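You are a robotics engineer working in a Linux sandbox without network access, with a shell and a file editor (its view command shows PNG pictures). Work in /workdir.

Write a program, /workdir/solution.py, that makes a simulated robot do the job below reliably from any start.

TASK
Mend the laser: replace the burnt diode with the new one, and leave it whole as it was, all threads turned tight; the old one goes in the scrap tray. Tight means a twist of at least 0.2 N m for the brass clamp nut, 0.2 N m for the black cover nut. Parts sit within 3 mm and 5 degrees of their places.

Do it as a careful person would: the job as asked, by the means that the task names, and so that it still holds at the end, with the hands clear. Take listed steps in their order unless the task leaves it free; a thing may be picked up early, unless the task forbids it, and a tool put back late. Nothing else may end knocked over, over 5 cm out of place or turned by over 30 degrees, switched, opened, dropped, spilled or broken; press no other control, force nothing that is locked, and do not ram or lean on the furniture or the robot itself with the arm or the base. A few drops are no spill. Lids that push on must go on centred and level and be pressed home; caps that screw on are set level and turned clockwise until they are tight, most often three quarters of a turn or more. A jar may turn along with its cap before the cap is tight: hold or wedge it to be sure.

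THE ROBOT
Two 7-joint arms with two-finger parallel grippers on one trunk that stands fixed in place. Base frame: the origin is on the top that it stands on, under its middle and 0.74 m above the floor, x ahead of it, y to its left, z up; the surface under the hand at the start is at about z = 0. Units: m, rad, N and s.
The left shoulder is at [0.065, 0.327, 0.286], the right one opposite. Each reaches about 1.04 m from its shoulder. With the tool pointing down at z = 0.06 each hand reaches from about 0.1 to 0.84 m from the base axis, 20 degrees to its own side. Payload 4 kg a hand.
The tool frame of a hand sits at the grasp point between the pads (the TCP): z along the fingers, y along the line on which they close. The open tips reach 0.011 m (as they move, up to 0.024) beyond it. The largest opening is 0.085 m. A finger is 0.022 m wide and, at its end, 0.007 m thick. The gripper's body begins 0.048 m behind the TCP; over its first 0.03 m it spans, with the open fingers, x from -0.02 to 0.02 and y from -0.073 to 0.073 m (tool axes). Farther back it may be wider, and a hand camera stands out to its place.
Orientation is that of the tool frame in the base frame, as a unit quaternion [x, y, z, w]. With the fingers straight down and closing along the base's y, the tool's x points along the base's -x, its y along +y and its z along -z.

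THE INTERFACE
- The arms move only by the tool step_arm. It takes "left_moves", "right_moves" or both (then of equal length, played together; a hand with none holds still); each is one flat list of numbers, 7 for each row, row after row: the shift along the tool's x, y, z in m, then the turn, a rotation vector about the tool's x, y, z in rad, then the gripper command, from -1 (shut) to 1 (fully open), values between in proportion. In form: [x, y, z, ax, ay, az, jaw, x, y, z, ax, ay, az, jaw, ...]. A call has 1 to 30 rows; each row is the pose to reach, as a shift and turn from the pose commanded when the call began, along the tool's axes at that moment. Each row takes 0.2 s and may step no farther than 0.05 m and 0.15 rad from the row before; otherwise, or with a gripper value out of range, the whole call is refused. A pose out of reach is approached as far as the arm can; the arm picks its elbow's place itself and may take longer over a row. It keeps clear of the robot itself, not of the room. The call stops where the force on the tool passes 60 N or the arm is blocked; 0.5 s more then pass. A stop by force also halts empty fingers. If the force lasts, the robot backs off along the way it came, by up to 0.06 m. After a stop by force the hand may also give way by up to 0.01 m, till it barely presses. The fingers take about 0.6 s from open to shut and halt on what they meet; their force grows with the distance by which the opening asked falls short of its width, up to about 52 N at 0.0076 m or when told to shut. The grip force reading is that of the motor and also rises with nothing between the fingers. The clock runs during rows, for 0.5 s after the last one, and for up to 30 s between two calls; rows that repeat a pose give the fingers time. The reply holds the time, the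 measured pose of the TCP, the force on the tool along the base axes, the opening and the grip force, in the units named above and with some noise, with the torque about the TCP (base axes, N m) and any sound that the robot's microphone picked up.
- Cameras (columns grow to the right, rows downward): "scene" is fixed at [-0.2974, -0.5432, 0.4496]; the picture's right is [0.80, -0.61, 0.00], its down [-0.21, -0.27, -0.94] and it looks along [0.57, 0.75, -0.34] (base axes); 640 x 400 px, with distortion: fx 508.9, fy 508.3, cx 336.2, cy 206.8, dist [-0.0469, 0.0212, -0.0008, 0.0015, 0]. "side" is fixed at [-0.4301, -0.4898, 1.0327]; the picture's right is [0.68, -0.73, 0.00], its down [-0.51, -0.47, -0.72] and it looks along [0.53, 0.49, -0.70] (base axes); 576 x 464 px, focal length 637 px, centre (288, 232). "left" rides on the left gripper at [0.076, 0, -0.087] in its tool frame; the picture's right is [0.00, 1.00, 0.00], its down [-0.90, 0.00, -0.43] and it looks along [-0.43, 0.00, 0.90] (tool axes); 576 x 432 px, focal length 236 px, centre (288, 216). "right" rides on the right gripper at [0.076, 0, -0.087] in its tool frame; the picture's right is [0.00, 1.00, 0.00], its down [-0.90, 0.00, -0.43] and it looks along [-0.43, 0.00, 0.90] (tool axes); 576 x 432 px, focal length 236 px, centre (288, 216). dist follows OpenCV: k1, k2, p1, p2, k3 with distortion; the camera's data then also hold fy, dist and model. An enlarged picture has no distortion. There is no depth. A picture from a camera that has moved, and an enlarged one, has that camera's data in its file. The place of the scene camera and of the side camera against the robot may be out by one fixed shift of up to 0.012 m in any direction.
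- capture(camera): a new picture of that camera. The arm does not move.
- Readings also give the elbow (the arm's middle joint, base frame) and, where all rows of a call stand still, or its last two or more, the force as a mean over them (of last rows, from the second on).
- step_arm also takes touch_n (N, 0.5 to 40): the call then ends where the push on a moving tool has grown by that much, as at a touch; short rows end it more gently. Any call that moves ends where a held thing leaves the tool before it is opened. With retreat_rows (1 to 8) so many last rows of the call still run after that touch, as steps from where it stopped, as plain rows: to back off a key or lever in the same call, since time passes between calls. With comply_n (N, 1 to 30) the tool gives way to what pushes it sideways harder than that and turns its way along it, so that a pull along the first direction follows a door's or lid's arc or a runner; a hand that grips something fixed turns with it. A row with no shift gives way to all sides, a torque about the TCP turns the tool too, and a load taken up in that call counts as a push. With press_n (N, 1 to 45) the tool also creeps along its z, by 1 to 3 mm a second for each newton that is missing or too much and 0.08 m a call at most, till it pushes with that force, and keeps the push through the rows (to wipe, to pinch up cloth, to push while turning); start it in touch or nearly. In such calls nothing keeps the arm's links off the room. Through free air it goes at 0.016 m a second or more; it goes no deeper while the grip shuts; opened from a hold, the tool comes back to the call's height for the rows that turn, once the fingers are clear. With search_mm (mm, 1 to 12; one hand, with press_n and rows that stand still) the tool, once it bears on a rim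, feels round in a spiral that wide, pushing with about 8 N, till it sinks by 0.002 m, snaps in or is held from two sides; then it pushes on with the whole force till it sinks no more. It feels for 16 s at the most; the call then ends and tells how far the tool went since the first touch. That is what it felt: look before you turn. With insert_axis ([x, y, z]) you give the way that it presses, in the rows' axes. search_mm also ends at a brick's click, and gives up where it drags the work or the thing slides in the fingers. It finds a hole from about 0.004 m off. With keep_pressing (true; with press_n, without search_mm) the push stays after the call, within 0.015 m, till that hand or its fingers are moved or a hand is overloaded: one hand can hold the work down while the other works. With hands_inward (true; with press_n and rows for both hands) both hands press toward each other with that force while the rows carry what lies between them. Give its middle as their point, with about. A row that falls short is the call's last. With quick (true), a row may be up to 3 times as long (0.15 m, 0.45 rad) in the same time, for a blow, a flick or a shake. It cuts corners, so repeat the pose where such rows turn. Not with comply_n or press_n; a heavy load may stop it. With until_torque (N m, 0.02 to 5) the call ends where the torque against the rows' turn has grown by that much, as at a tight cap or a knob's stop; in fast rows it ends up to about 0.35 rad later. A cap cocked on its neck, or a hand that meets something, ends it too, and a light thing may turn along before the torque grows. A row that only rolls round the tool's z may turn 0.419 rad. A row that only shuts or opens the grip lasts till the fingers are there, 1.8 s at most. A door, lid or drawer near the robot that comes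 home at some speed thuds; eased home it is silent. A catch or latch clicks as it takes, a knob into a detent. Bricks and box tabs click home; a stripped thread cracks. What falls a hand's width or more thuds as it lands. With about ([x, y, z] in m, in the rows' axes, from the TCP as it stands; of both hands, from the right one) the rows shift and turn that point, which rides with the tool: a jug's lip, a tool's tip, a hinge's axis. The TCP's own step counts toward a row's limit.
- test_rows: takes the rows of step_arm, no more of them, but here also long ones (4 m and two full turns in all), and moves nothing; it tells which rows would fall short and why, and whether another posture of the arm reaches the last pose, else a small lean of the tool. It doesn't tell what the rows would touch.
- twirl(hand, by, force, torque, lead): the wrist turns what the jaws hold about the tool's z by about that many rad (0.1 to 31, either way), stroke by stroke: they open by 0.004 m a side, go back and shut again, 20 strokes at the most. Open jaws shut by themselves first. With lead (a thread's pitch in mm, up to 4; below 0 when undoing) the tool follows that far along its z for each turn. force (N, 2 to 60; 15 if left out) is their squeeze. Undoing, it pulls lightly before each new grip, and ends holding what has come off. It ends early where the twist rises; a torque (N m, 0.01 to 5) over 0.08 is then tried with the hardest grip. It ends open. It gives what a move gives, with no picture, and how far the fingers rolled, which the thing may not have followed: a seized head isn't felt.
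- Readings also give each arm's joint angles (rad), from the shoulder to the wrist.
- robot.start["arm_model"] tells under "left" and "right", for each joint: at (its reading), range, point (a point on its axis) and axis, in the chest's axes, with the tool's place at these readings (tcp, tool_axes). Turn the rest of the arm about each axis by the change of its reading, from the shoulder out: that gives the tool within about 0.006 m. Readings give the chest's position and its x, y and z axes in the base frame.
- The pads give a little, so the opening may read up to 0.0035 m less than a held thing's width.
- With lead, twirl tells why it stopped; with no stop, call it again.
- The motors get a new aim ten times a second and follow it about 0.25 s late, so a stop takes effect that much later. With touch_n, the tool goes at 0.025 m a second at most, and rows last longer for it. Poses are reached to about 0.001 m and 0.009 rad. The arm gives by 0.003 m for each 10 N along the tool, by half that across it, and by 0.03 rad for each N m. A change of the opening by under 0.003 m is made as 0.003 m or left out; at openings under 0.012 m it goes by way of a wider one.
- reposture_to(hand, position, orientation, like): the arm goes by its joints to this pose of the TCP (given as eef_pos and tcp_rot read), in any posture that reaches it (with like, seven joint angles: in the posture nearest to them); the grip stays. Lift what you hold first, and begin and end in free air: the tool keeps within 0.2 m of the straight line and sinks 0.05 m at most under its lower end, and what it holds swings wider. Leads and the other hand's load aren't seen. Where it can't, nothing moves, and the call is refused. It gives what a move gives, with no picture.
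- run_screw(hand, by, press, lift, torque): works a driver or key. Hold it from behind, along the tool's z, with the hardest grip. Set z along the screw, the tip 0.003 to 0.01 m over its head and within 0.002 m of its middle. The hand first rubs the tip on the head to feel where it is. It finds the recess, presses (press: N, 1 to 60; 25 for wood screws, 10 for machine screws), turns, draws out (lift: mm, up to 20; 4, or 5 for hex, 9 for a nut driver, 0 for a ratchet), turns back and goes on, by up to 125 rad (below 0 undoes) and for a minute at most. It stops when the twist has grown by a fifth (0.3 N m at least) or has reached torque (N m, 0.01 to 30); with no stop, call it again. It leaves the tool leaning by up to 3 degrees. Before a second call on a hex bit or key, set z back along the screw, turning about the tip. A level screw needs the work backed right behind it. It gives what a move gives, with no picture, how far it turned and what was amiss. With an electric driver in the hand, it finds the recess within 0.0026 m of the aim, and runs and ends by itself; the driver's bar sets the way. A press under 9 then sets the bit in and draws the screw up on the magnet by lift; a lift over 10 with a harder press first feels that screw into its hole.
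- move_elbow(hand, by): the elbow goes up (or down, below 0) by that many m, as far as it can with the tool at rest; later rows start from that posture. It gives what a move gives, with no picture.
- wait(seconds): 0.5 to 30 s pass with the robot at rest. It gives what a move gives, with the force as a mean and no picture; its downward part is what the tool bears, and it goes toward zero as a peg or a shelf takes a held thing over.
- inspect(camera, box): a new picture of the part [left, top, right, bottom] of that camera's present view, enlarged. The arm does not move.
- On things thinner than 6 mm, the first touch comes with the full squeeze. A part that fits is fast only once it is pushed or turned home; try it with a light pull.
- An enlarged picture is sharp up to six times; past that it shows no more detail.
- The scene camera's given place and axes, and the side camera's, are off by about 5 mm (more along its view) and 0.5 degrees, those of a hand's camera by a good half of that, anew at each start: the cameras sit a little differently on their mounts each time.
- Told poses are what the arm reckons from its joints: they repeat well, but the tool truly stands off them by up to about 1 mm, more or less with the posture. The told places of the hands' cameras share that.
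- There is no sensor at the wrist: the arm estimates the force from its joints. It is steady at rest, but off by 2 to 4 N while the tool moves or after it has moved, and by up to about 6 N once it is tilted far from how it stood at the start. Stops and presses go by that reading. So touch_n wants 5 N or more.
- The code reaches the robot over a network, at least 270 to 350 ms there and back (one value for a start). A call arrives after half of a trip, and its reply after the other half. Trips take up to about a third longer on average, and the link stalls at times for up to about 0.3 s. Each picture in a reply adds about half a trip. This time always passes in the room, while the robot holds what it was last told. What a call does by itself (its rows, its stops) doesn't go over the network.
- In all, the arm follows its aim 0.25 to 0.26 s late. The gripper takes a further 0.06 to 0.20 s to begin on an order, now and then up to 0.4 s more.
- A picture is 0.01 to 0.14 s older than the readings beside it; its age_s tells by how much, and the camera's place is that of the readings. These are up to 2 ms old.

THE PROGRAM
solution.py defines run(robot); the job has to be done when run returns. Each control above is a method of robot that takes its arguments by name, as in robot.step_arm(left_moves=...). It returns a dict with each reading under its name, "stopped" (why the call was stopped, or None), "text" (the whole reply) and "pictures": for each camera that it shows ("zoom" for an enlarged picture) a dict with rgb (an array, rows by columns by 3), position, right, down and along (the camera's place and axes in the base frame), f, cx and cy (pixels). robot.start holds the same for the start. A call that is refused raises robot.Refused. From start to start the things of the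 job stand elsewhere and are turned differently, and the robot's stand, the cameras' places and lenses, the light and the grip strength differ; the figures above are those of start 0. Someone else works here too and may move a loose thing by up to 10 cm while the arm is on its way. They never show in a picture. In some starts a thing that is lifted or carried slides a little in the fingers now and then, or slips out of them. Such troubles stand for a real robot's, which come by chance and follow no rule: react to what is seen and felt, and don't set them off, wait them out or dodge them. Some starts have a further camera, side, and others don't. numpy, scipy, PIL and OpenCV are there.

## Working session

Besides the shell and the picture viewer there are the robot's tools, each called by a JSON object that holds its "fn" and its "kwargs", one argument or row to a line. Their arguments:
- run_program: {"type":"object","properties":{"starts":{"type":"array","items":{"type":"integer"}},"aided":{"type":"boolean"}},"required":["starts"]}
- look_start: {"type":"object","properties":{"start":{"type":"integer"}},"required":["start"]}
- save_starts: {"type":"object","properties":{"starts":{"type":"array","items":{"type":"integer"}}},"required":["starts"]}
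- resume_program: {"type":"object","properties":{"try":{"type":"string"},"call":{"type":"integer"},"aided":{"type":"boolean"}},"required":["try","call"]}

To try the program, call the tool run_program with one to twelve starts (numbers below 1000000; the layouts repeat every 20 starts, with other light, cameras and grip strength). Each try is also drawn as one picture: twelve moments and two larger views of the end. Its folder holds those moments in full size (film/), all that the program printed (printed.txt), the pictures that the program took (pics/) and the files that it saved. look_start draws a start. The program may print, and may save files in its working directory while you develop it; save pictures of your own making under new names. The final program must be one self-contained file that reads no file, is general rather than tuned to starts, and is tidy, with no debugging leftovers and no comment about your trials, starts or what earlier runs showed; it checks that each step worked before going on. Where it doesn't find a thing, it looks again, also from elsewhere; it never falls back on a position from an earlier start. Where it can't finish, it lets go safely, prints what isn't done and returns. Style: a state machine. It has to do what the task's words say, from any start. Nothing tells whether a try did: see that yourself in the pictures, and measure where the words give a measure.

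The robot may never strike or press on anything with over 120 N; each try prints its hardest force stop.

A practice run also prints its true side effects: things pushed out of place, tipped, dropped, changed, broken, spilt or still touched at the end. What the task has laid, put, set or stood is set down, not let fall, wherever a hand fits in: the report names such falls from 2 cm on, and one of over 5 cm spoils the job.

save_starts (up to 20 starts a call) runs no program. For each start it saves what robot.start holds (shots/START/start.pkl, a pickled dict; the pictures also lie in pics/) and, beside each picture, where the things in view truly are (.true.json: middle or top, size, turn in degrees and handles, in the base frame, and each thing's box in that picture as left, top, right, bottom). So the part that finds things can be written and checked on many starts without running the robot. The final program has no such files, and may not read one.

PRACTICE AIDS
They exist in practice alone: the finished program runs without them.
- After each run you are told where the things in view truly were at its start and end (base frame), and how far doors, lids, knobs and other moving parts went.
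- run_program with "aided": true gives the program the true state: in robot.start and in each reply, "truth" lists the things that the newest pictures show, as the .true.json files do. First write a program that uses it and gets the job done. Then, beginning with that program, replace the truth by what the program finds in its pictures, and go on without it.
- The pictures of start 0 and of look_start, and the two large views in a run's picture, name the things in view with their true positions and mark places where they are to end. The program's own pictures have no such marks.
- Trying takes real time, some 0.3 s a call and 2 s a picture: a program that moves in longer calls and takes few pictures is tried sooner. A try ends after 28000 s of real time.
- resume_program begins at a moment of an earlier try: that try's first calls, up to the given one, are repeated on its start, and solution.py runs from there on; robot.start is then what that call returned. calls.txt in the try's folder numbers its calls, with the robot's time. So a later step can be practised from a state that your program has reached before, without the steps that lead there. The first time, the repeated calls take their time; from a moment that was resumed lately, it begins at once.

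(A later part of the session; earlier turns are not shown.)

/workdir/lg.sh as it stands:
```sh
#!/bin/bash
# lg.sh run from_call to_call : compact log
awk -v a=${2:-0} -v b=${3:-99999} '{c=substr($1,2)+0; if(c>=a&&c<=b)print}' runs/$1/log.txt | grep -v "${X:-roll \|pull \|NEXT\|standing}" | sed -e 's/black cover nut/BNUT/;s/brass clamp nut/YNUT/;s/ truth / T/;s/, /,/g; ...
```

{"fn": "run_program", "kwargs": {
  "starts": [24,21,23,26,27,31,32,33,35,36,37,38],
  "aided": true
}}

```text
start 24: the program ran to its end; ended at 1700 s after 1077 calls; force stops 0; side effects: none; picture: runs/030_start24/film.png
truly, at the start (base frame, m): diode middle [0.264, 0.217, 0.008], turned 101.0 degrees; red laser cover middle [0.16, 0.17, 0.07], turned -90.0 degrees; black cover nut middle [0.16, 0.238, 0.11], turned -90.0 degrees; black cover nut middle [0.16, 0.102, 0.11], turned -90.0 degrees; scrap tray top [0.119, -0.073, 0.004], turned 97.0 degrees; laser leaflet middle [0.419, 0.09, 0.133], turned -91.0 degrees; diode keeper middle [0.25, -0.065, 0.01], turned -90.0 degrees; scrap tray middle [0.119, -0.073, 0.013], turned -83.0 degrees
truly, at the end (base frame, m): red laser cover middle [0.16, 0.17, 0.07], turned -90.0 degrees; black cover nut middle [0.16, 0.238, 0.11], turned -27.0 degrees; black cover nut middle [0.16, 0.102, 0.11], turned -177.0 degrees; burnt diode middle [0.122, -0.063, 0.012], turned 78.0 degrees; scrap tray top [0.119, -0.073, 0.004], turned 97.0 degrees; laser leaflet middle [0.419, 0.09, 0.133], turned -91.0 degrees; scrap tray middle [0.119, -0.073, 0.013], turned -83.0 degrees; diode keeper middle [0.25, -0.065, 0.01], turned -90.0 degrees
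the laser is mended
time 1699.7 calls 1077 pics 77 cpu 32

start 21: the program ran to its end; ended at 1746 s after 1080 calls; force stops 0; side effects: none; picture: runs/030_start21/film.png
truly, at the start (base frame, m): diode middle [0.348, 0.021, 0.008], turned -96.0 degrees; red laser cover middle [0.21, 0.17, 0.07], turned -90.0 degrees; black cover nut middle [0.21, 0.238, 0.11], turned -90.0 degrees; black cover nut middle [0.21, 0.102, 0.11], turned -90.0 degrees; scrap tray top [0.258, -0.2, 0.004], turned 54.0 degrees; laser leaflet middle [0.474, 0.296, 0.133], turned -93.0 degrees; diode keeper middle [0.3, -0.065, 0.01], turned -90.0 degrees; scrap tray middle [0.258, -0.2, 0.013], turned -126.0 degrees
truly, at the end (base frame, m): diode middle [0.227, 0.186, 0.042], turned -90.0 degrees; red laser cover middle [0.21, 0.17, 0.069], turned -90.0 degrees; black cover nut middle [0.21, 0.238, 0.11], turned -92.0 degrees; black cover nut middle [0.21, 0.102, 0.11], turned -95.0 degrees; burnt diode middle [0.268, -0.196, 0.012], turned 33.0 degrees; scrap tray top [0.258, -0.2, 0.004], turned 54.0 degrees; diode keeper middle [0.3, -0.065, 0.01], turned -90.0 degrees; laser leaflet middle [0.474, 0.296, 0.133], turned -93.0 degrees; scrap tray middle [0.258, -0.2, 0.013], turned -126.0 degrees
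grasp: the brass clamp nut is not in the fingers
the laser is mended
time 1745.5 calls 1080 pics 88 cpu 32

start 23: the program ran to its end; ended at 1702 s after 1033 calls; force stops 0; side effects: none; picture: runs/030_start23/film.png
truly, at the start (base frame, m): diode middle [0.147, -0.071, 0.008], turned 54.0 degrees; red laser cover middle [0.16, 0.17, 0.07], turned -90.0 degrees; black cover nut middle [0.16, 0.238, 0.11], turned -90.0 degrees; black cover nut middle [0.16, 0.102, 0.11], turned -90.0 degrees; scrap tray top [0.035, -0.196, 0.004], turned 121.0 degrees; diode keeper middle [0.25, -0.065, 0.01], turned -90.0 degrees; laser leaflet middle [0.367, 0.288, 0.133], turned -90.0 degrees
truly, at the end (base frame, m): diode middle [0.177, 0.187, 0.042], turned -90.0 degrees; red laser cover middle [0.16, 0.17, 0.069], turned -90.0 degrees; black cover nut middle [0.16, 0.238, 0.11], turned -2.0 degrees; black cover nut middle [0.16, 0.102, 0.11], turned -92.0 degrees; burnt diode middle [0.039, -0.188, 0.012], turned 100.0 degrees; scrap tray top [0.035, -0.196, 0.004], turned 121.0 degrees; laser leaflet middle [0.367, 0.288, 0.133], turned -90.0 degrees; diode keeper middle [0.25, -0.065, 0.01], turned -90.0 degrees; scrap tray middle [0.035, -0.196, 0.013], turned -59.0 degrees
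the laser is mended
time 1702.3 calls 1033 pics 74 cpu 29

start 26: the program ran to its end; ended at 1619 s after 989 calls; force stops 0; side effects: none; picture: runs/030_start26/film.png
truly, at the start (base frame, m): diode middle [0.065, 0.146, 0.008], turned -81.0 degrees; red laser cover middle [0.16, 0.12, 0.07], turned -90.0 degrees; black cover nut middle [0.16, 0.188, 0.11], turned -90.0 degrees; black cover nut middle [0.16, 0.052, 0.11], turned -90.0 degrees; scrap tray top [0.085, -0.163, 0.004], turned 100.0 degrees; laser leaflet middle [0.435, 0.177, 0.133], turned -86.0 degrees; diode keeper middle [0.25, -0.115, 0.01], turned -90.0 degrees; scrap tray middle [0.085, -0.163, 0.013], turned -80.0 degrees
truly, at the end (base frame, m): diode middle [0.177, 0.136, 0.042], turned -90.0 degrees; red laser cover middle [0.16, 0.12, 0.069], turned -90.0 degrees; black cover nut middle [0.16, 0.188, 0.11], turned -94.0 degrees; black cover nut middle [0.16, 0.052, 0.11], turned 175.0 degrees; burnt diode middle [0.09, -0.157, 0.012], turned 81.0 degrees; scrap tray top [0.085, -0.163, 0.004], turned 100.0 degrees; diode keeper middle [0.25, -0.115, 0.01], turned -90.0 degrees; laser leaflet middle [0.435, 0.177, 0.133], turned -86.0 degrees; scrap tray middle [0.085, -0.163, 0.013], turned -80.0 degrees
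grasp: the heat shield is no longer there
the laser is mended
time 1618.7 calls 989 pics 82 cpu 32

start 27: the program ran to its end; ended at 1847 s after 1179 calls; force stops 0; side effects: none; picture: runs/030_start27/film.png
truly, at the start (base frame, m): diode middle [0.339, 0.15, 0.008], turned 71.0 degrees; red laser cover middle [0.21, 0.22, 0.07], turned -90.0 degrees; black cover nut middle [0.21, 0.288, 0.11], turned -90.0 degrees; black cover nut middle [0.21, 0.152, 0.11], turned -90.0 degrees; scrap tray top [0.162, -0.032, 0.004], turned 71.0 degrees; laser leaflet middle [0.49, 0.122, 0.133], turned -94.0 degrees; diode keeper middle [0.3, -0.015, 0.01], turned -90.0 degrees; scrap tray middle [0.162, -0.032, 0.013], turned -109.0 degrees
truly, at the end (base frame, m): diode middle [0.228, 0.237, 0.042], turned -90.0 degrees; red laser cover middle [0.209, 0.221, 0.069], turned -90.0 degrees; black cover nut middle [0.21, 0.288, 0.11], turned -33.0 degrees; black cover nut middle [0.21, 0.152, 0.11], turned -98.0 degrees; burnt diode middle [0.164, -0.023, 0.012], turned 72.0 degrees; scrap tray top [0.162, -0.032, 0.004], turned 71.0 degrees; scrap tray middle [0.162, -0.032, 0.013], turned -109.0 degrees; laser leaflet middle [0.49, 0.122, 0.133], turned -94.0 degrees; diode keeper middle [0.3, -0.015, 0.01], turned -90.0 degrees
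the laser is mended
time 1846.8 calls 1179 pics 80 cpu 35

start 31: the program ran to its end; ended at 1571 s after 920 calls; force stops 0; side effects: none; picture: runs/030_start31/film.png
truly, at the start (base frame, m): diode middle [0.204, 0.136, 0.008], turned -9.0 degrees; red laser cover middle [0.31, 0.17, 0.07], turned -90.0 degrees; black cover nut middle [0.31, 0.238, 0.11], turned -90.0 degrees; black cover nut middle [0.31, 0.102, 0.11], turned -90.0 degrees; scrap tray top [0.212, -0.126, 0.004], turned 116.0 degrees; laser leaflet middle [0.545, 0.253, 0.133], turned -77.0 degrees; diode keeper middle [0.4, -0.065, 0.01], turned -90.0 degrees; scrap tray middle [0.212, -0.126, 0.013], turned -64.0 degrees
truly, at the end (base frame, m): diode middle [0.327, 0.187, 0.042], turned -90.0 degrees; red laser cover middle [0.311, 0.171, 0.069], turned -90.0 degrees; black cover nut middle [0.31, 0.238, 0.11], turned -131.0 degrees; black cover nut middle [0.31, 0.102, 0.11], turned -96.0 degrees; burnt diode middle [0.22, -0.122, 0.012], turned 53.0 degrees; scrap tray top [0.212, -0.126, 0.004], turned 116.0 degrees; laser leaflet middle [0.545, 0.253, 0.133], turned -77.0 degrees; diode keeper middle [0.4, -0.065, 0.01], turned -90.0 degrees; scrap tray middle [0.212, -0.126, 0.013], turned -64.0 degrees
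grasp: the heat shield is no longer there
the laser is mended
time 1571.0 calls 920 pics 84 cpu 30

start 32: the program ran to its end; ended at 1580 s after 899 calls; force stops 0; side effects: none; picture: runs/030_start32/film.png
truly, at the start (base frame, m): diode middle [0.23, 0.03, 0.008], turned 50.0 degrees; red laser cover middle [0.31, 0.17, 0.07], turned -90.0 degrees; black cover nut middle [0.31, 0.238, 0.11], turned -90.0 degrees; black cover nut middle [0.31, 0.102, 0.11], turned -90.0 degrees; scrap tray top [0.254, -0.212, 0.004], turned 87.0 degrees; laser leaflet middle [0.558, 0.275, 0.133], turned -87.0 degrees; diode keeper middle [0.4, -0.065, 0.01], turned -90.0 degrees
truly, at the end (base frame, m): diode middle [0.328, 0.187, 0.042], turned -90.0 degrees; red laser cover middle [0.31, 0.171, 0.07], turned -90.0 degrees; black cover nut middle [0.31, 0.238, 0.11], turned -85.0 degrees; black cover nut middle [0.31, 0.102, 0.11], turned -88.0 degrees; burnt diode middle [0.261, -0.208, 0.012], turned 30.0 degrees; scrap tray top [0.254, -0.212, 0.004], turned 87.0 degrees; diode keeper middle [0.4, -0.065, 0.01], turned -90.0 degrees; laser leaflet middle [0.558, 0.275, 0.133], turned -87.0 degrees; scrap tray middle [0.254, -0.212, 0.013], turned -93.0 degrees
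the laser is mended
time 1579.3 calls 899 pics 74 cpu 28

start 33: the program ran to its end; ended at 1642 s after 898 calls; force stops 0; side effects: none; picture: runs/030_start33/film.png
truly, at the start (base frame, m): diode middle [0.279, -0.047, 0.012], turned 140.0 degrees; red laser cover middle [0.21, 0.17, 0.07], turned -90.0 degrees; black cover nut middle [0.21, 0.238, 0.11], turned -90.0 degrees; black cover nut middle [0.21, 0.102, 0.11], turned -90.0 degrees; scrap tray top [0.225, -0.184, 0.004], turned 95.0 degrees; laser leaflet middle [0.458, 0.222, 0.133], turned -75.0 degrees; diode keeper middle [0.215, -0.027, 0.01], turned -109.0 degrees; scrap tray middle [0.225, -0.184, 0.013], turned -85.0 degrees
truly, at the end (base frame, m): diode middle [0.228, 0.186, 0.042], turned -90.0 degrees; red laser cover middle [0.209, 0.17, 0.07], turned -90.0 degrees; black cover nut middle [0.21, 0.238, 0.11], turned -89.0 degrees; black cover nut middle [0.21, 0.102, 0.11], turned -179.0 degrees; burnt diode middle [0.233, -0.179, 0.012], turned 41.0 degrees; scrap tray top [0.225, -0.184, 0.004], turned 95.0 degrees; diode keeper middle [0.215, -0.027, 0.01], turned -109.0 degrees; laser leaflet middle [0.458, 0.222, 0.133], turned -75.0 degrees; scrap tray middle [0.225, -0.184, 0.013], turned -85.0 degrees
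the laser is mended
time 1641.5 calls 898 pics 77 cpu 33

start 35: the program ran to its end; ended at 1549 s after 845 calls; force stops 0; side effects: none; picture: runs/030_start35/film.png
truly, at the start (base frame, m): diode middle [0.312, -0.171, 0.008], turned 138.0 degrees; red laser cover middle [0.26, 0.12, 0.07], turned -90.0 degrees; black cover nut middle [0.26, 0.188, 0.11], turned -90.0 degrees; black cover nut middle [0.26, 0.052, 0.11], turned -90.0 degrees; scrap tray top [0.18, -0.152, 0.004], turned 74.0 degrees; diode keeper middle [0.36, -0.124, 0.01], turned -118.0 degrees; laser leaflet middle [0.475, 0.213, 0.133], turned -84.0 degrees; scrap tray middle [0.18, -0.152, 0.013], turned -106.0 degrees
truly, at the end (base frame, m): diode middle [0.278, 0.137, 0.042], turned -90.0 degrees; red laser cover middle [0.26, 0.12, 0.069], turned -90.0 degrees; black cover nut middle [0.26, 0.188, 0.11], turned -94.0 degrees; black cover nut middle [0.26, 0.052, 0.11], turned -93.0 degrees; burnt diode middle [0.189, -0.15, 0.012], turned 56.0 degrees; scrap tray top [0.18, -0.152, 0.004], turned 74.0 degrees; laser leaflet middle [0.475, 0.213, 0.133], turned -84.0 degrees; diode keeper middle [0.36, -0.124, 0.01], turned -118.0 degrees; scrap tray middle [0.18, -0.152, 0.013], turned -106.0 degrees
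the laser is mended
time 1548.4 calls 845 pics 74 cpu 29

start 36: the program ran to its end; ended at 1575 s after 879 calls; force stops 0; side effects: none; picture: runs/030_start36/film.png
truly, at the start (base frame, m): diode middle [0.421, -0.012, 0.008], turned 121.0 degrees; red laser cover middle [0.31, 0.07, 0.07], turned -90.0 degrees; black cover nut middle [0.31, 0.138, 0.11], turned -90.0 degrees; black cover nut middle [0.31, 0.002, 0.11], turned -90.0 degrees; scrap tray top [0.177, -0.185, 0.004], turned 77.0 degrees; diode keeper middle [0.4, -0.165, 0.01], turned -90.0 degrees; laser leaflet middle [0.601, 0.003, 0.133], turned -90.0 degrees; scrap tray middle [0.177, -0.185, 0.013], turned -103.0 degrees
truly, at the end (base frame, m): diode middle [0.328, 0.086, 0.042], turned -91.0 degrees; red laser cover middle [0.31, 0.07, 0.069], turned -90.0 degrees; black cover nut middle [0.31, 0.138, 0.11], turned -93.0 degrees; black cover nut middle [0.31, 0.002, 0.11], turned -92.0 degrees; burnt diode middle [0.184, -0.18, 0.012], turned 51.0 degrees; scrap tray top [0.177, -0.185, 0.004], turned 77.0 degrees; diode keeper middle [0.4, -0.165, 0.01], turned -90.0 degrees; laser leaflet middle [0.601, 0.003, 0.133], turned -90.0 degrees; scrap tray middle [0.177, -0.185, 0.013], turned -103.0 degrees
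fit: stopped in row 5 (right hand): the held thing left the tool; the commanded pose is now the measured one
the laser is mended
time 1575.3 calls 879 pics 87 cpu 32

start 37: the program ran to its end; ended at 1479 s after 880 calls; force stops 0; side effects: none; picture: runs/030_start37/film.png
truly, at the start (base frame, m): diode middle [0.362, 0.107, 0.008], turned -151.0 degrees; red laser cover middle [0.26, 0.22, 0.07], turned -90.0 degrees; black cover nut middle [0.26, 0.288, 0.11], turned -90.0 degrees; black cover nut middle [0.26, 0.152, 0.11], turned -90.0 degrees; scrap tray top [0.203, 0.033, 0.004], turned -31.0 degrees; diode keeper middle [0.35, -0.015, 0.01], turned -90.0 degrees; scrap tray middle [0.203, 0.033, 0.013], turned 149.0 degrees; laser leaflet middle [0.525, 0.278, 0.133], turned -90.0 degrees
truly, at the end (base frame, m): diode middle [0.278, 0.236, 0.042], turned -90.0 degrees; red laser cover middle [0.26, 0.22, 0.069], turned -90.0 degrees; black cover nut middle [0.26, 0.288, 0.11], turned 178.0 degrees; black cover nut middle [0.26, 0.152, 0.11], turned -97.0 degrees; burnt diode middle [0.206, 0.04, 0.012], turned 69.0 degrees; scrap tray top [0.203, 0.033, 0.004], turned -31.0 degrees; scrap tray middle [0.203, 0.033, 0.013], turned 149.0 degrees; diode keeper middle [0.35, -0.015, 0.01], turned -90.0 degrees; laser leaflet middle [0.525, 0.278, 0.133], turned -90.0 degrees
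the laser is mended
time 1478.9 calls 880 pics 74 cpu 27

start 38: the program ran to its end; ended at 1653 s after 920 calls; force stops 0; side effects: none; picture: runs/030_start38/film.png
truly, at the start (base frame, m): diode middle [0.455, 0.026, 0.008], turned 136.0 degrees; red laser cover middle [0.31, 0.17, 0.07], turned -90.0 degrees; black cover nut middle [0.31, 0.238, 0.11], turned -90.0 degrees; black cover nut middle [0.31, 0.102, 0.11], turned -90.0 degrees; scrap tray top [0.189, -0.13, 0.004], turned 106.0 degrees; diode keeper middle [0.4, -0.065, 0.01], turned -90.0 degrees; laser leaflet middle [0.619, 0.17, 0.133], turned -90.0 degrees; scrap tray middle [0.189, -0.13, 0.013], turned -74.0 degrees
truly, at the end (base frame, m): diode middle [0.328, 0.187, 0.042], turned -90.0 degrees; red laser cover middle [0.31, 0.17, 0.069], turned -90.0 degrees; black cover nut middle [0.31, 0.238, 0.11], turned -95.0 degrees; black cover nut middle [0.31, 0.102, 0.11], turned -98.0 degrees; burnt diode middle [0.193, -0.123, 0.012], turned 57.0 degrees; scrap tray top [0.189, -0.13, 0.004], turned 106.0 degrees; diode keeper middle [0.4, -0.065, 0.01], turned -90.0 degrees; laser leaflet middle [0.619, 0.17, 0.133], turned -90.0 degrees; scrap tray middle [0.189, -0.13, 0.013], turned -74.0 degrees
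lift: the burnt diode is not in the fingers
grasp: the heat shield is no longer there
the laser is mended
time 1653.2 calls 920 pics 93 cpu 42
```

```bash
cd /workdir && for r in runs/030_start*; do echo -n "$r: "; grep TURN_TIGHT $r/log.txt | awk '{printf "%s ", $NF}'; echo; done; for s in 21 36 38 26 31; do echo == $s; grep -n "PRINT" runs/030_start$s/log.txt | cut -c1-150; done; ls runs/030_start21; cat runs/030_start21/printed.txt | head -20
```

```text
runs/030_start21: 0.078 0.288 0.139 0.399 0.134 0.459 
runs/030_start23: 0.255 0.297 0.282 0.366 
runs/030_start24: 0.002 0.467 0.293 0.371 
runs/030_start26: 0.397 0.103 0.423 0.378 
runs/030_start27: -0.046 0.187 0.445 0.008 -0.029 0.422 0.067 0.489 
runs/030_start31: 0.272 0.301 0.308 
runs/030_start32: 0.203 0.391 0.367 0.323 
runs/030_start33: 0.289 0.422 0.367 
runs/030_start35: 0.367 0.441 0.433 
runs/030_start36: 0.367 0.326 0.346 
runs/030_start37: 0.277 0.488 0.264 0.335 
runs/030_start38: 0.367 0.392 0.409 
== 21
214:[561 916] PRINT grasp: the brass clamp nut is not in the fingers
446:[1080 1746] PRINT the laser is mended
447:[1080 1746] PRINT time 1745.5 calls 1080 pics 88 cpu 32
== 36
249:[597 1083] PRINT fit: stopped in row 5 (right hand): the held thing left the tool; the commanded pose is now the measured one
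346:[879 1575] PRINT the laser is mended
347:[879 1575] PRINT time 1575.3 calls 879 pics 87 cpu 32
== 38
160:[374 712] PRINT lift: the burnt diode is not in the fingers
260:[637 1155] PRINT grasp: the heat shield is no longer there
356:[920 1653] PRINT the laser is mended
357:[920 1653] PRINT time 1653.2 calls 920 pics 93 cpu 42
== 26
248:[603 1039] PRINT grasp: the heat shield is no longer there
431:[989 1619] PRINT the laser is mended
432:[989 1619] PRINT time 1618.7 calls 989 pics 82 cpu 32
== 31
247:[626 1067] PRINT grasp: the heat shield is no longer there
343:[920 1571] PRINT the laser is mended
344:[920 1571] PRINT time 1571.0 calls 920 pics 84 cpu 30
calls.txt
film
film.png
log.txt
pics
printed.txt
solution.py
states
views
grasp: the brass clamp nut is not in the fingers
the laser is mended
time 1745.5 calls 1080 pics 88 cpu 32
```

View /workdir/runs/030_start36/film.png

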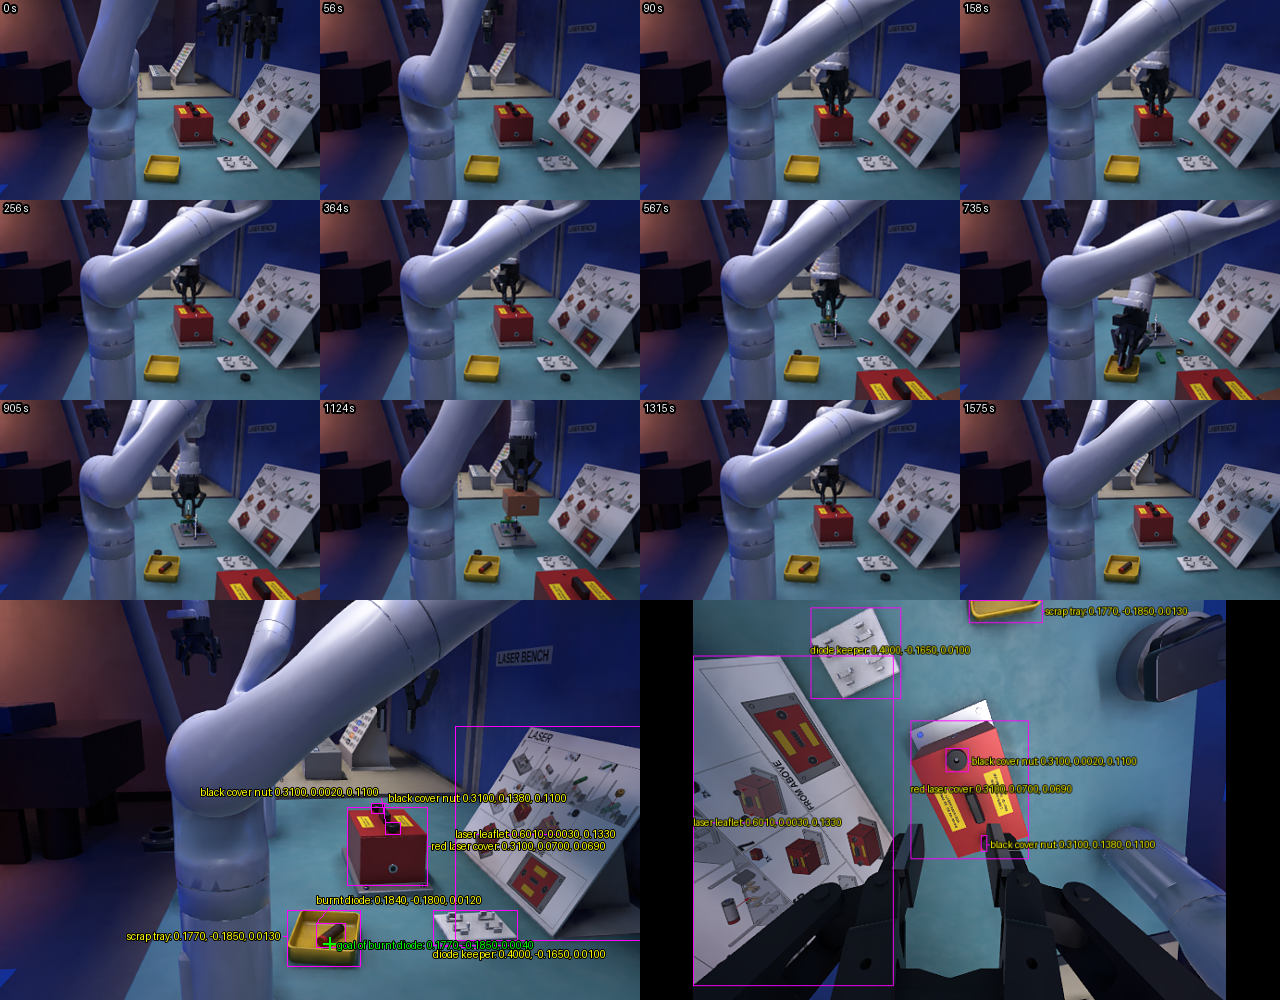

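```bash
cd /workdir && X="roll \|pull \|NEXT" C=190 ./lg.sh 030_start21 530 610 | head -50; echo; X="NEXT" C=150 ./lg.sh 030_start27 850 1040 | grep -v "roll 0.04" | head -80
```

```text
[544 893]   sink -0.1 lateral [ 0.3193 -0.1462] [1.9,-1.4,4.2]
[546 896] CHECK clamp bar (187.3,186.2,111.0|y180.0 t179.4) w 0.0235
[547 896]   see#54 clamp bar (199.8,186.7,50.9|y0.1 t0.0) off(0.8,0.1,0.9|y0.2 t0.0) [0.95] T[0.202,0.187,0.054] -90.0 0
[547 896] FIND YNUT (187.3,186.2,111.0|y180.0 t179.4) w 0.0235
[550 902]   see#55 YNUT (415.1,-39.8,0.9|y-90.2 t0.4)  [0.95] T[0.415,-0.04,0.008] -44.0 0
[550 902] GRASP YNUT (415.4,-40.4,159.6|y-89.8 t179.9) w 0.0235
[550 902]   standing (415.1,-40.4,0.0|y-90.2 t0.0) moved [ 0.0349 -0.5566 -0.8578] [0.96]
[551 902]   grip (415.1,-40.4,28.5|y-90.0 t180.0) lean -0 w 0.0256 o 0.0350 mountable True put 0.00 0.1s
[555 908]   see#56 YNUT (415.3,-40.4,0.1|y-90.2 t0.5)  [0.95] T[0.415,-0.04,0.008] -44.0 0
[555 908]   standing (415.3,-40.5,0.0|y-90.2 t0.0) moved [-0.0378 -0.1416 -0.0592] [0.95]
[561 916] PRINT grasp: the YNUT is not in the fingers
[563 921] FIND YNUT (415.5,-40.6,165.3|y-90.2 t179.8) w 0.0
[571 922]   locate#[58] YNUT (477.2,-10.0,4.6|y152.5 t11.3) up [-0.19  0.04  0.98] mid [476.   -9.1  11.9] max 0.98 0.7s 
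[577 934]   locate#[63,64] YNUT (475.5,-8.6,0.3|y66.3 t1.4) up [0.01 0.02 1.  ] mid [475.6  -8.7   7.8] max 0.92 1.8s T[0.475,-0.009,0.008] -44.0 0
[577 934] GRASP YNUT (475.9,-9.0,160.0|y-9.8 t179.9) w 0.0
[577 934]   standing (475.8,-8.9,0.0|y66.3 t0.0) moved [ 0.3058 -0.2752 -0.2701] [0.83]
[578 934]   grip (475.8,-8.9,28.5|y-45.0 t180.0) lean -0 w 0.0256 o 0.0350 mountable True put 0.00 0.1s
[582 945]   see#65 YNUT (475.5,-8.8,0.4|y66.3 t0.6)  [0.97] T[0.475,-0.009,0.008] -44.0 0
[582 945]   standing (475.8,-9.0,0.0|y66.3 t0.0) moved [ 0.249  -0.2306 -0.3832] [0.98]
[586 951] LIFT YNUT (475.6,-9.5,28.3|y-45.4 t179.7) w 0.026
[587 954] FIT YNUT (476.0,-9.2,69.0|y-45.4 t179.7) w 0.026
[589 959]   held#66 YNUT change(-0.1,0.3,0.1|t0.0) vs nominal(-0.4,0.3,0.2|t0.0) [0.99] w 0.0256
[592 964]   held#67 YNUT change(-0.0,-0.0,0.0|t0.0) vs nominal(-0.5,0.3,0.3|t0.0) [0.98] w 0.0256
[602 975]   sink 0.1 lateral [-0.209  -0.2254] [-0.9,-4.7,0.6]
[602 975] TIGHTEN YNUT (198.9,186.1,93.4|y-100.1 t178.7) w 0.0256

[855 1396]     stop row 4 the torque grew by the amount asked; the commanded pos [0.2099,0.2876,0.1344] w 0.0256 [1.6,-2.0,-0.6] [0.22,-0.18,0.08]
[855 1396]     roll 3.30->1.22 z 134.4 aim 134.4 w 0.0256 tw 0.08 q7 -0.148 [1.6,-2.0,-0.6] elb 0.537
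[863 1405]   steady 0.057
[905 1450]   steady -0.007
[905 1450]   TURN_TIGHT 0.008
[907 1454]     stop row 5 the torque grew by the amount asked; the commanded pos [0.2102,0.2878,0.1341] w 0.026 [2.9,-1.4,-1.0] [0.24,0.09,0.26]
[907 1454]     roll 1.99->1.97 z 134.1 aim 134.1 w 0.026 tw 0.26 q7 -2.018 [2.9,-1.4,-1.0] elb 0.4867
[915 1466]   steady 0.103
[957 1510]   steady 0.042
[957 1510]   TURN_TIGHT -0.029
[959 1514]     roll 1.98->1.98 z 132.6 aim 133.1 w 0.0256 tw 0.27 q7 -2.168 [3.5,-1.7,-2.1] elb 0.489
[965 1526]     roll 3.30->3.30 z 132.1 aim 132.2 w 0.0252 tw 0.2 q7 -2.192 [1.0,-2.3,-0.9] elb 0.4961
[971 1539]     roll 3.30->3.30 z 131.9 aim 131.8 w 0.026 tw 0.3 q7 -2.608 [2.6,-5.8,-1.3] elb 0.537
[977 1550]     stop row 8 the torque grew by the amount asked; the commanded pos [0.2098,0.2878,0.1319] w 0.026 [1.2,-2.9,-2.7] [0.27,-0.06,0.1]
[977 1550]     roll 3.30->1.44 z 131.9 aim 131.9 w 0.026 tw 0.1 q7 -1.04 [1.2,-2.9,-2.7] elb 0.4997
[985 1560]   steady 0.138
[1000 1576]   steady 0.098
[1000 1576]   TURN_TIGHT 0.422
[1001 1578] CHECK BNUT (209.4,287.8,167.3|y-81.8 t179.7) w 0.0352
[1002 1578]   see#74 BNUT (209.7,288.4,103.4|y-81.1 t0.6) off(-0.1,0.4,0.4|y-81.2 t0.6) [0.95] T[0.21,0.288,0.11] -33.0 0
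[1002 1578] FIND BNUT (209.4,287.8,167.3|y-81.8 t179.7) w 0.0352
[1005 1584]   see#75 BNUT (385.0,-148.1,0.8|y-89.8 t0.5)  [0.98] T[0.386,-0.149,0.008] -46.0 0
[1005 1584] GRASP BNUT (386.6,-148.2,160.4|y-89.8 t179.7) w 0.0352
[1005 1584]   standing (384.9,-148.5,0.0|y-89.8 t0.0) moved [-0.048  -0.4896 -0.7794] [0.98]
[1006 1584]   grip (384.9,-148.5,28.5|y-90.0 t180.0) lean -0 w 0.0256 o 0.0350 mountable True put 0.00 0.1s
[1010 1589]   see#76 BNUT (385.0,-148.6,0.3|y-89.8 t0.4)  [0.88] T[0.386,-0.149,0.008] -46.0 0
[1010 1589]   standing (385.0,-148.9,0.0|y-89.8 t0.0) moved [-0.009  -0.2433 -0.2618] [0.89]
[1014 1595] LIFT BNUT (385.6,-148.5,28.7|y-89.8 t179.6) w 0.0252
[1015 1597] FIT BNUT (385.3,-148.8,49.1|y-90.0 t179.6) w 0.0252
[1017 1602]   held#77 BNUT change(-0.3,0.2,6.1|t1.8) vs nominal(-0.6,0.2,6.0|t1.9) [0.24,0.23,0.9] w 0.0248
[1020 1606]   held#78 BNUT change(-0.0,-0.0,-0.1|t0.4) vs nominal(-0.6,0.2,6.0|t2.1) [0.9] w 0.0248
[1028 1614]   sink 2.3 lateral [0.3623 0.5928] [3.6,-0.8,-0.5]
[1030 1616]   held#79 BNUT change(-0.1,0.0,-0.6|t0.7) vs nominal(-0.7,0.2,5.4|t3.5) [0.89] w 0.0248
```

{"fn": "run_program", "kwargs": {
  "starts": [40,42,45,48,49,50,54,59,41,43,46,47],
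  "aided": true
}}

```text
start 40: the program ran to its end; ended at 1515 s after 882 calls; force stops 0; side effects: none; picture: runs/031_start40/film.png
truly, at the start (base frame, m): diode middle [0.314, -0.091, 0.008], turned -100.0 degrees; red laser cover middle [0.21, 0.12, 0.07], turned -90.0 degrees; black cover nut middle [0.21, 0.188, 0.11], turned -90.0 degrees; black cover nut middle [0.21, 0.052, 0.11], turned -90.0 degrees; scrap tray top [0.14, -0.095, 0.004], turned 117.0 degrees; laser leaflet middle [0.481, 0.195, 0.133], turned -95.0 degrees; diode keeper middle [0.346, -0.158, 0.01], turned -57.0 degrees; scrap tray middle [0.14, -0.095, 0.013], turned -63.0 degrees
truly, at the end (base frame, m): diode middle [0.228, 0.137, 0.042], turned -90.0 degrees; red laser cover middle [0.21, 0.121, 0.069], turned -90.0 degrees; black cover nut middle [0.21, 0.188, 0.11], turned -95.0 degrees; black cover nut middle [0.21, 0.052, 0.11], turned -91.0 degrees; burnt diode middle [0.141, -0.085, 0.012], turned 72.0 degrees; scrap tray top [0.14, -0.095, 0.004], turned 117.0 degrees; scrap tray middle [0.14, -0.095, 0.013], turned -63.0 degrees; laser leaflet middle [0.481, 0.195, 0.133], turned -95.0 degrees; diode keeper middle [0.346, -0.158, 0.01], turned -57.0 degrees
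fit: stopped in row 3 (right hand): the held thing left the tool; the commanded pose is now the measured one
the laser is mended
time 1514.9 calls 882 pics 82 cpu 27

start 42: the program ran to its end; ended at 1920 s after 1182 calls; force stops 0; side effects: none; picture: runs/031_start42/film.png
truly, at the start (base frame, m): diode middle [0.347, 0.019, 0.008], turned 178.0 degrees; red laser cover middle [0.21, 0.22, 0.07], turned -90.0 degrees; black cover nut middle [0.21, 0.288, 0.11], turned -90.0 degrees; black cover nut middle [0.21, 0.152, 0.11], turned -90.0 degrees; scrap tray top [0.149, 0.021, 0.004], turned 50.0 degrees; diode keeper middle [0.308, -0.042, 0.01], turned -78.0 degrees; laser leaflet middle [0.495, 0.236, 0.133], turned -91.0 degrees; scrap tray middle [0.149, 0.021, 0.013], turned -130.0 degrees
truly, at the end (base frame, m): diode middle [0.227, 0.236, 0.042], turned -90.0 degrees; red laser cover middle [0.209, 0.22, 0.069], turned -90.0 degrees; black cover nut middle [0.21, 0.288, 0.11], turned -32.0 degrees; black cover nut middle [0.21, 0.152, 0.11], turned -92.0 degrees; burnt diode middle [0.15, 0.029, 0.012], turned 76.0 degrees; scrap tray top [0.149, 0.021, 0.004], turned 50.0 degrees; scrap tray middle [0.149, 0.021, 0.013], turned -130.0 degrees; laser leaflet middle [0.495, 0.236, 0.133], turned -91.0 degrees; diode keeper middle [0.308, -0.042, 0.01], turned -78.0 degrees
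fit: the clamp bar does not go home
the laser is mended
time 1919.6 calls 1182 pics 87 cpu 33

start 45: the program ran to its end; ended at 1796 s after 998 calls; force stops 0; side effects: none; picture: runs/031_start45/film.png
truly, at the start (base frame, m): diode middle [0.229, -0.141, 0.008], turned 33.0 degrees; red laser cover middle [0.26, 0.12, 0.07], turned -90.0 degrees; black cover nut middle [0.26, 0.188, 0.11], turned -90.0 degrees; black cover nut middle [0.26, 0.052, 0.11], turned -90.0 degrees; scrap tray top [0.11, -0.183, 0.004], turned 126.0 degrees; laser leaflet middle [0.486, 0.153, 0.133], turned -88.0 degrees; diode keeper middle [0.35, -0.115, 0.01], turned -90.0 degrees
truly, at the end (base frame, m): diode middle [0.277, 0.136, 0.042], turned -90.0 degrees; red laser cover middle [0.26, 0.12, 0.069], turned -90.0 degrees; black cover nut middle [0.26, 0.188, 0.11], turned -54.0 degrees; black cover nut middle [0.26, 0.052, 0.11], turned -85.0 degrees; burnt diode middle [0.116, -0.178, 0.012], turned 71.0 degrees; scrap tray top [0.109, -0.183, 0.004], turned 126.0 degrees; laser leaflet middle [0.486, 0.153, 0.133], turned -88.0 degrees; diode keeper middle [0.35, -0.115, 0.01], turned -90.0 degrees; scrap tray middle [0.109, -0.183, 0.013], turned -54.0 degrees
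park: stopped in row 5 (right hand): the held thing left the tool; the commanded pose is now the measured one
grasp: the new diode is no longer there
park: the new diode cannot be set down here
park: stopped in row 2 (right hand): the held thing left the tool; the commanded pose is now the measured one
the laser is mended
time 1796.0 calls 998 pics 100 cpu 49

start 48: the program ran to its end; ended at 1567 s after 904 calls; force stops 0; side effects: none; picture: runs/031_start48/film.png
truly, at the start (base frame, m): diode middle [0.329, -0.135, 0.012], turned -82.0 degrees; red laser cover middle [0.21, 0.17, 0.07], turned -90.0 degrees; black cover nut middle [0.21, 0.238, 0.11], turned -90.0 degrees; black cover nut middle [0.21, 0.102, 0.11], turned -90.0 degrees; scrap tray top [0.045, -0.154, 0.004], turned 115.0 degrees; laser leaflet middle [0.464, 0.234, 0.133], turned -98.0 degrees; diode keeper middle [0.333, -0.068, 0.01], turned -66.0 degrees
truly, at the end (base frame, m): diode middle [0.228, 0.186, 0.042], turned -90.0 degrees; red laser cover middle [0.21, 0.171, 0.069], turned -90.0 degrees; black cover nut middle [0.21, 0.238, 0.11], turned -94.0 degrees; black cover nut middle [0.21, 0.102, 0.11], turned -97.0 degrees; burnt diode middle [0.046, -0.146, 0.012], turned 94.0 degrees; scrap tray top [0.045, -0.154, 0.004], turned 115.0 degrees; laser leaflet middle [0.464, 0.234, 0.133], turned -98.0 degrees; diode keeper middle [0.333, -0.068, 0.01], turned -66.0 degrees; scrap tray middle [0.045, -0.154, 0.013], turned -65.0 degrees
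the laser is mended
time 1566.8 calls 904 pics 79 cpu 32

start 49: the program ran to its end; ended at 1518 s after 892 calls; force stops 0; side effects: none; picture: runs/031_start49/film.png
truly, at the start (base frame, m): diode middle [0.438, 0.013, 0.008], turned 94.0 degrees; red laser cover middle [0.31, 0.17, 0.07], turned -90.0 degrees; black cover nut middle [0.31, 0.238, 0.11], turned -90.0 degrees; black cover nut middle [0.31, 0.102, 0.11], turned -90.0 degrees; scrap tray top [0.265, -0.145, 0.004], turned 94.0 degrees; diode keeper middle [0.4, -0.065, 0.01], turned -90.0 degrees; laser leaflet middle [0.582, 0.13, 0.133], turned -86.0 degrees; scrap tray middle [0.265, -0.145, 0.013], turned -86.0 degrees
truly, at the end (base frame, m): diode middle [0.328, 0.187, 0.042], turned -90.0 degrees; red laser cover middle [0.311, 0.17, 0.069], turned -90.0 degrees; black cover nut middle [0.31, 0.238, 0.11], turned -91.0 degrees; black cover nut middle [0.31, 0.102, 0.11], turned -91.0 degrees; burnt diode middle [0.272, -0.14, 0.012], turned 42.0 degrees; scrap tray top [0.265, -0.145, 0.004], turned 94.0 degrees; laser leaflet middle [0.582, 0.13, 0.133], turned -86.0 degrees; diode keeper middle [0.4, -0.065, 0.01], turned -90.0 degrees; scrap tray middle [0.265, -0.145, 0.013], turned -86.0 degrees
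the laser is mended
time 1518.3 calls 892 pics 74 cpu 26

start 50: the program ran to its end; ended at 1580 s after 912 calls; force stops 0; side effects: none; picture: runs/031_start50/film.png
truly, at the start (base frame, m): diode middle [0.378, -0.024, 0.008], turned -179.0 degrees; red laser cover middle [0.26, 0.12, 0.07], turned -90.0 degrees; black cover nut middle [0.26, 0.188, 0.11], turned -90.0 degrees; black cover nut middle [0.26, 0.052, 0.11], turned -90.0 degrees; scrap tray top [0.195, -0.09, 0.004], turned -26.0 degrees; diode keeper middle [0.35, -0.115, 0.01], turned -90.0 degrees; laser leaflet middle [0.536, 0.112, 0.133], turned -87.0 degrees; scrap tray middle [0.195, -0.09, 0.013], turned 154.0 degrees
truly, at the end (base frame, m): diode middle [0.278, 0.136, 0.042], turned -90.0 degrees; red laser cover middle [0.26, 0.119, 0.07], turned -90.0 degrees; black cover nut middle [0.26, 0.188, 0.11], turned -87.0 degrees; black cover nut middle [0.26, 0.052, 0.11], turned -88.0 degrees; burnt diode middle [0.201, -0.085, 0.012], turned 60.0 degrees; scrap tray top [0.195, -0.09, 0.004], turned -26.0 degrees; scrap tray middle [0.195, -0.09, 0.013], turned 154.0 degrees; laser leaflet middle [0.536, 0.112, 0.133], turned -87.0 degrees; diode keeper middle [0.35, -0.115, 0.01], turned -90.0 degrees
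grasp: the brass clamp nut is no longer there
fit: stopped in row 4 (right hand): the held thing left the tool; the commanded pose is now the measured one
the laser is mended
time 1579.4 calls 912 pics 91 cpu 33

start 54: the program ran to its end; ended at 1563 s after 875 calls; force stops 0; side effects: none; picture: runs/031_start54/film.png
truly, at the start (base frame, m): diode middle [0.295, -0.025, 0.008], turned -23.0 degrees; red laser cover middle [0.26, 0.12, 0.07], turned -90.0 degrees; black cover nut middle [0.26, 0.188, 0.11], turned -90.0 degrees; black cover nut middle [0.26, 0.052, 0.11], turned -90.0 degrees; scrap tray top [0.116, -0.112, 0.004], turned 83.0 degrees; laser leaflet middle [0.503, 0.192, 0.133], turned -97.0 degrees; diode keeper middle [0.35, -0.115, 0.01], turned -90.0 degrees; scrap tray middle [0.116, -0.112, 0.013], turned -97.0 degrees
truly, at the end (base frame, m): diode middle [0.278, 0.136, 0.042], turned -89.0 degrees; red laser cover middle [0.26, 0.121, 0.069], turned -90.0 degrees; black cover nut middle [0.26, 0.188, 0.11], turned -91.0 degrees; black cover nut middle [0.26, 0.052, 0.11], turned -92.0 degrees; burnt diode middle [0.12, -0.105, 0.012], turned 76.0 degrees; scrap tray top [0.116, -0.112, 0.004], turned 83.0 degrees; laser leaflet middle [0.503, 0.192, 0.133], turned -97.0 degrees; diode keeper middle [0.35, -0.115, 0.01], turned -90.0 degrees; scrap tray middle [0.116, -0.112, 0.013], turned -97.0 degrees
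the laser is mended
time 1562.5 calls 875 pics 78 cpu 31

start 59: the program ran to its end; ended at 1742 s after 978 calls; force stops 0; side effects: none; picture: runs/031_start59/film.png
truly, at the start (base frame, m): diode middle [0.255, -0.06, 0.008], turned 157.0 degrees; red laser cover middle [0.26, 0.17, 0.07], turned -90.0 degrees; black cover nut middle [0.26, 0.238, 0.11], turned -90.0 degrees; black cover nut middle [0.26, 0.102, 0.11], turned -90.0 degrees; scrap tray top [0.092, -0.163, 0.004], turned 128.0 degrees; diode keeper middle [0.35, -0.065, 0.01], turned -90.0 degrees; laser leaflet middle [0.503, 0.238, 0.133], turned -75.0 degrees; scrap tray middle [0.092, -0.163, 0.013], turned -52.0 degrees
truly, at the end (base frame, m): diode middle [0.278, 0.187, 0.042], turned -90.0 degrees; red laser cover middle [0.26, 0.17, 0.07], turned -90.0 degrees; black cover nut middle [0.26, 0.238, 0.11], turned -92.0 degrees; black cover nut middle [0.26, 0.102, 0.11], turned 2.0 degrees; scrap tray top [0.092, -0.163, 0.004], turned 128.0 degrees; laser leaflet middle [0.503, 0.238, 0.133], turned -75.0 degrees; diode keeper middle [0.35, -0.065, 0.01], turned -90.0 degrees; scrap tray middle [0.092, -0.163, 0.013], turned -52.0 degrees
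park: stopped in row 22 (right hand): the held thing left the tool; the commanded pose is now the measured one
scrap: stopped in row 5 (right hand): the held thing left the tool; the commanded pose is now the measured one
fit: stopped in row 5 (right hand): the held thing left the tool; the commanded pose is now the measured one
the laser is mended
time 1741.4 calls 978 pics 102 cpu 44

start 41: the program ran to its end; ended at 1592 s after 915 calls; force stops 0; side effects: none; picture: runs/031_start41/film.png
truly, at the start (base frame, m): diode middle [0.348, 0.021, 0.008], turned -96.0 degrees; red laser cover middle [0.21, 0.17, 0.07], turned -90.0 degrees; black cover nut middle [0.21, 0.238, 0.11], turned -90.0 degrees; black cover nut middle [0.21, 0.102, 0.11], turned -90.0 degrees; scrap tray top [0.258, -0.2, 0.004], turned 54.0 degrees; diode keeper middle [0.3, -0.065, 0.01], turned -90.0 degrees; laser leaflet middle [0.474, 0.296, 0.133], turned -93.0 degrees; scrap tray middle [0.258, -0.2, 0.013], turned -126.0 degrees
truly, at the end (base frame, m): diode middle [0.227, 0.186, 0.042], turned -90.0 degrees; red laser cover middle [0.209, 0.17, 0.069], turned -90.0 degrees; black cover nut middle [0.21, 0.238, 0.11], turned -94.0 degrees; black cover nut middle [0.21, 0.102, 0.11], turned 180.0 degrees; burnt diode middle [0.266, -0.191, 0.012], turned 34.0 degrees; scrap tray top [0.258, -0.2, 0.004], turned 54.0 degrees; diode keeper middle [0.3, -0.065, 0.01], turned -90.0 degrees; laser leaflet middle [0.474, 0.296, 0.133], turned -93.0 degrees; scrap tray middle [0.258, -0.2, 0.013], turned -126.0 degrees
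the laser is mended
time 1591.4 calls 915 pics 80 cpu 33

start 43: the program ran to its end; ended at 1840 s after 1125 calls; force stops 0; side effects: none; picture: runs/031_start43/film.png
truly, at the start (base frame, m): diode middle [0.147, -0.071, 0.008], turned 54.0 degrees; red laser cover middle [0.16, 0.17, 0.07], turned -90.0 degrees; black cover nut middle [0.16, 0.238, 0.11], turned -90.0 degrees; black cover nut middle [0.16, 0.102, 0.11], turned -90.0 degrees; scrap tray top [0.035, -0.196, 0.004], turned 121.0 degrees; laser leaflet middle [0.367, 0.288, 0.133], turned -90.0 degrees; diode keeper middle [0.25, -0.065, 0.01], turned -90.0 degrees
truly, at the end (base frame, m): diode middle [0.178, 0.186, 0.042], turned -90.0 degrees; red laser cover middle [0.16, 0.171, 0.07], turned -90.0 degrees; black cover nut middle [0.16, 0.238, 0.11], turned -2.0 degrees; black cover nut middle [0.16, 0.102, 0.11], turned -180.0 degrees; burnt diode middle [0.036, -0.188, 0.012], turned 99.0 degrees; scrap tray top [0.035, -0.196, 0.004], turned 121.0 degrees; laser leaflet middle [0.367, 0.288, 0.133], turned -90.0 degrees; diode keeper middle [0.25, -0.065, 0.01], turned -90.0 degrees; scrap tray middle [0.035, -0.196, 0.013], turned -59.0 degrees
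fit: stopped in row 23 (right hand): the held thing left the tool; the commanded pose is now the measured one
fit: the new diode needs another grip
fit: stopped in row 1 (right hand): the held thing left the tool; the commanded pose is now the measured one
the laser is mended
time 1839.6 calls 1125 pics 98 cpu 47

start 46: the program ran to its end; ended at 1609 s after 952 calls; force stops 0; side effects: none; picture: runs/031_start46/film.png
truly, at the start (base frame, m): diode middle [0.065, 0.146, 0.008], turned -81.0 degrees; red laser cover middle [0.16, 0.12, 0.07], turned -90.0 degrees; black cover nut middle [0.16, 0.188, 0.11], turned -90.0 degrees; black cover nut middle [0.16, 0.052, 0.11], turned -90.0 degrees; scrap tray top [0.085, -0.163, 0.004], turned 101.0 degrees; laser leaflet middle [0.435, 0.177, 0.133], turned -86.0 degrees; diode keeper middle [0.25, -0.115, 0.01], turned -90.0 degrees
truly, at the end (base frame, m): diode middle [0.178, 0.137, 0.042], turned -90.0 degrees; red laser cover middle [0.159, 0.119, 0.069], turned -90.0 degrees; black cover nut middle [0.16, 0.188, 0.11], turned -90.0 degrees; black cover nut middle [0.16, 0.052, 0.11], turned -93.0 degrees; burnt diode middle [0.09, -0.157, 0.012], turned 82.0 degrees; scrap tray top [0.085, -0.163, 0.004], turned 101.0 degrees; diode keeper middle [0.25, -0.115, 0.01], turned -90.0 degrees; laser leaflet middle [0.435, 0.177, 0.133], turned -86.0 degrees; scrap tray middle [0.085, -0.163, 0.013], turned -79.0 degrees
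the laser is mended
time 1608.9 calls 952 pics 74 cpu 30

start 47: the program ran to its end; ended at 2188 s after 1321 calls; force stops 0; side effects: none; picture: runs/031_start47/film.png
truly, at the start (base frame, m): diode middle [0.339, 0.15, 0.008], turned 71.0 degrees; red laser cover middle [0.21, 0.22, 0.07], turned -90.0 degrees; black cover nut middle [0.21, 0.288, 0.11], turned -90.0 degrees; black cover nut middle [0.21, 0.152, 0.11], turned -90.0 degrees; scrap tray top [0.162, -0.032, 0.004], turned 71.0 degrees; laser leaflet middle [0.49, 0.122, 0.133], turned -94.0 degrees; diode keeper middle [0.3, -0.015, 0.01], turned -90.0 degrees; scrap tray middle [0.162, -0.032, 0.013], turned -109.0 degrees
truly, at the end (base frame, m): diode middle [0.227, 0.237, 0.042], turned -90.0 degrees; red laser cover middle [0.21, 0.22, 0.07], turned -90.0 degrees; black cover nut middle [0.21, 0.288, 0.11], turned -21.0 degrees; black cover nut middle [0.21, 0.152, 0.11], turned -95.0 degrees; burnt diode middle [0.169, -0.023, 0.012], turned 72.0 degrees; scrap tray top [0.162, -0.032, 0.004], turned 71.0 degrees; scrap tray middle [0.162, -0.032, 0.013], turned -109.0 degrees; laser leaflet middle [0.49, 0.122, 0.133], turned -94.0 degrees; diode keeper middle [0.3, -0.015, 0.01], turned -90.0 degrees
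park: the red cover is not in the fingers
park: stopped in row 4 (right hand): the held thing left the tool; the commanded pose is now the measured one
check: the brass clamp nut is not where it was put
lift: the brass clamp nut is not in the fingers
fit: stopped in row 4 (right hand): the held thing left the tool; the commanded pose is now the measured one
the laser is mended
time 2187.4 calls 1321 pics 132 cpu 46
```

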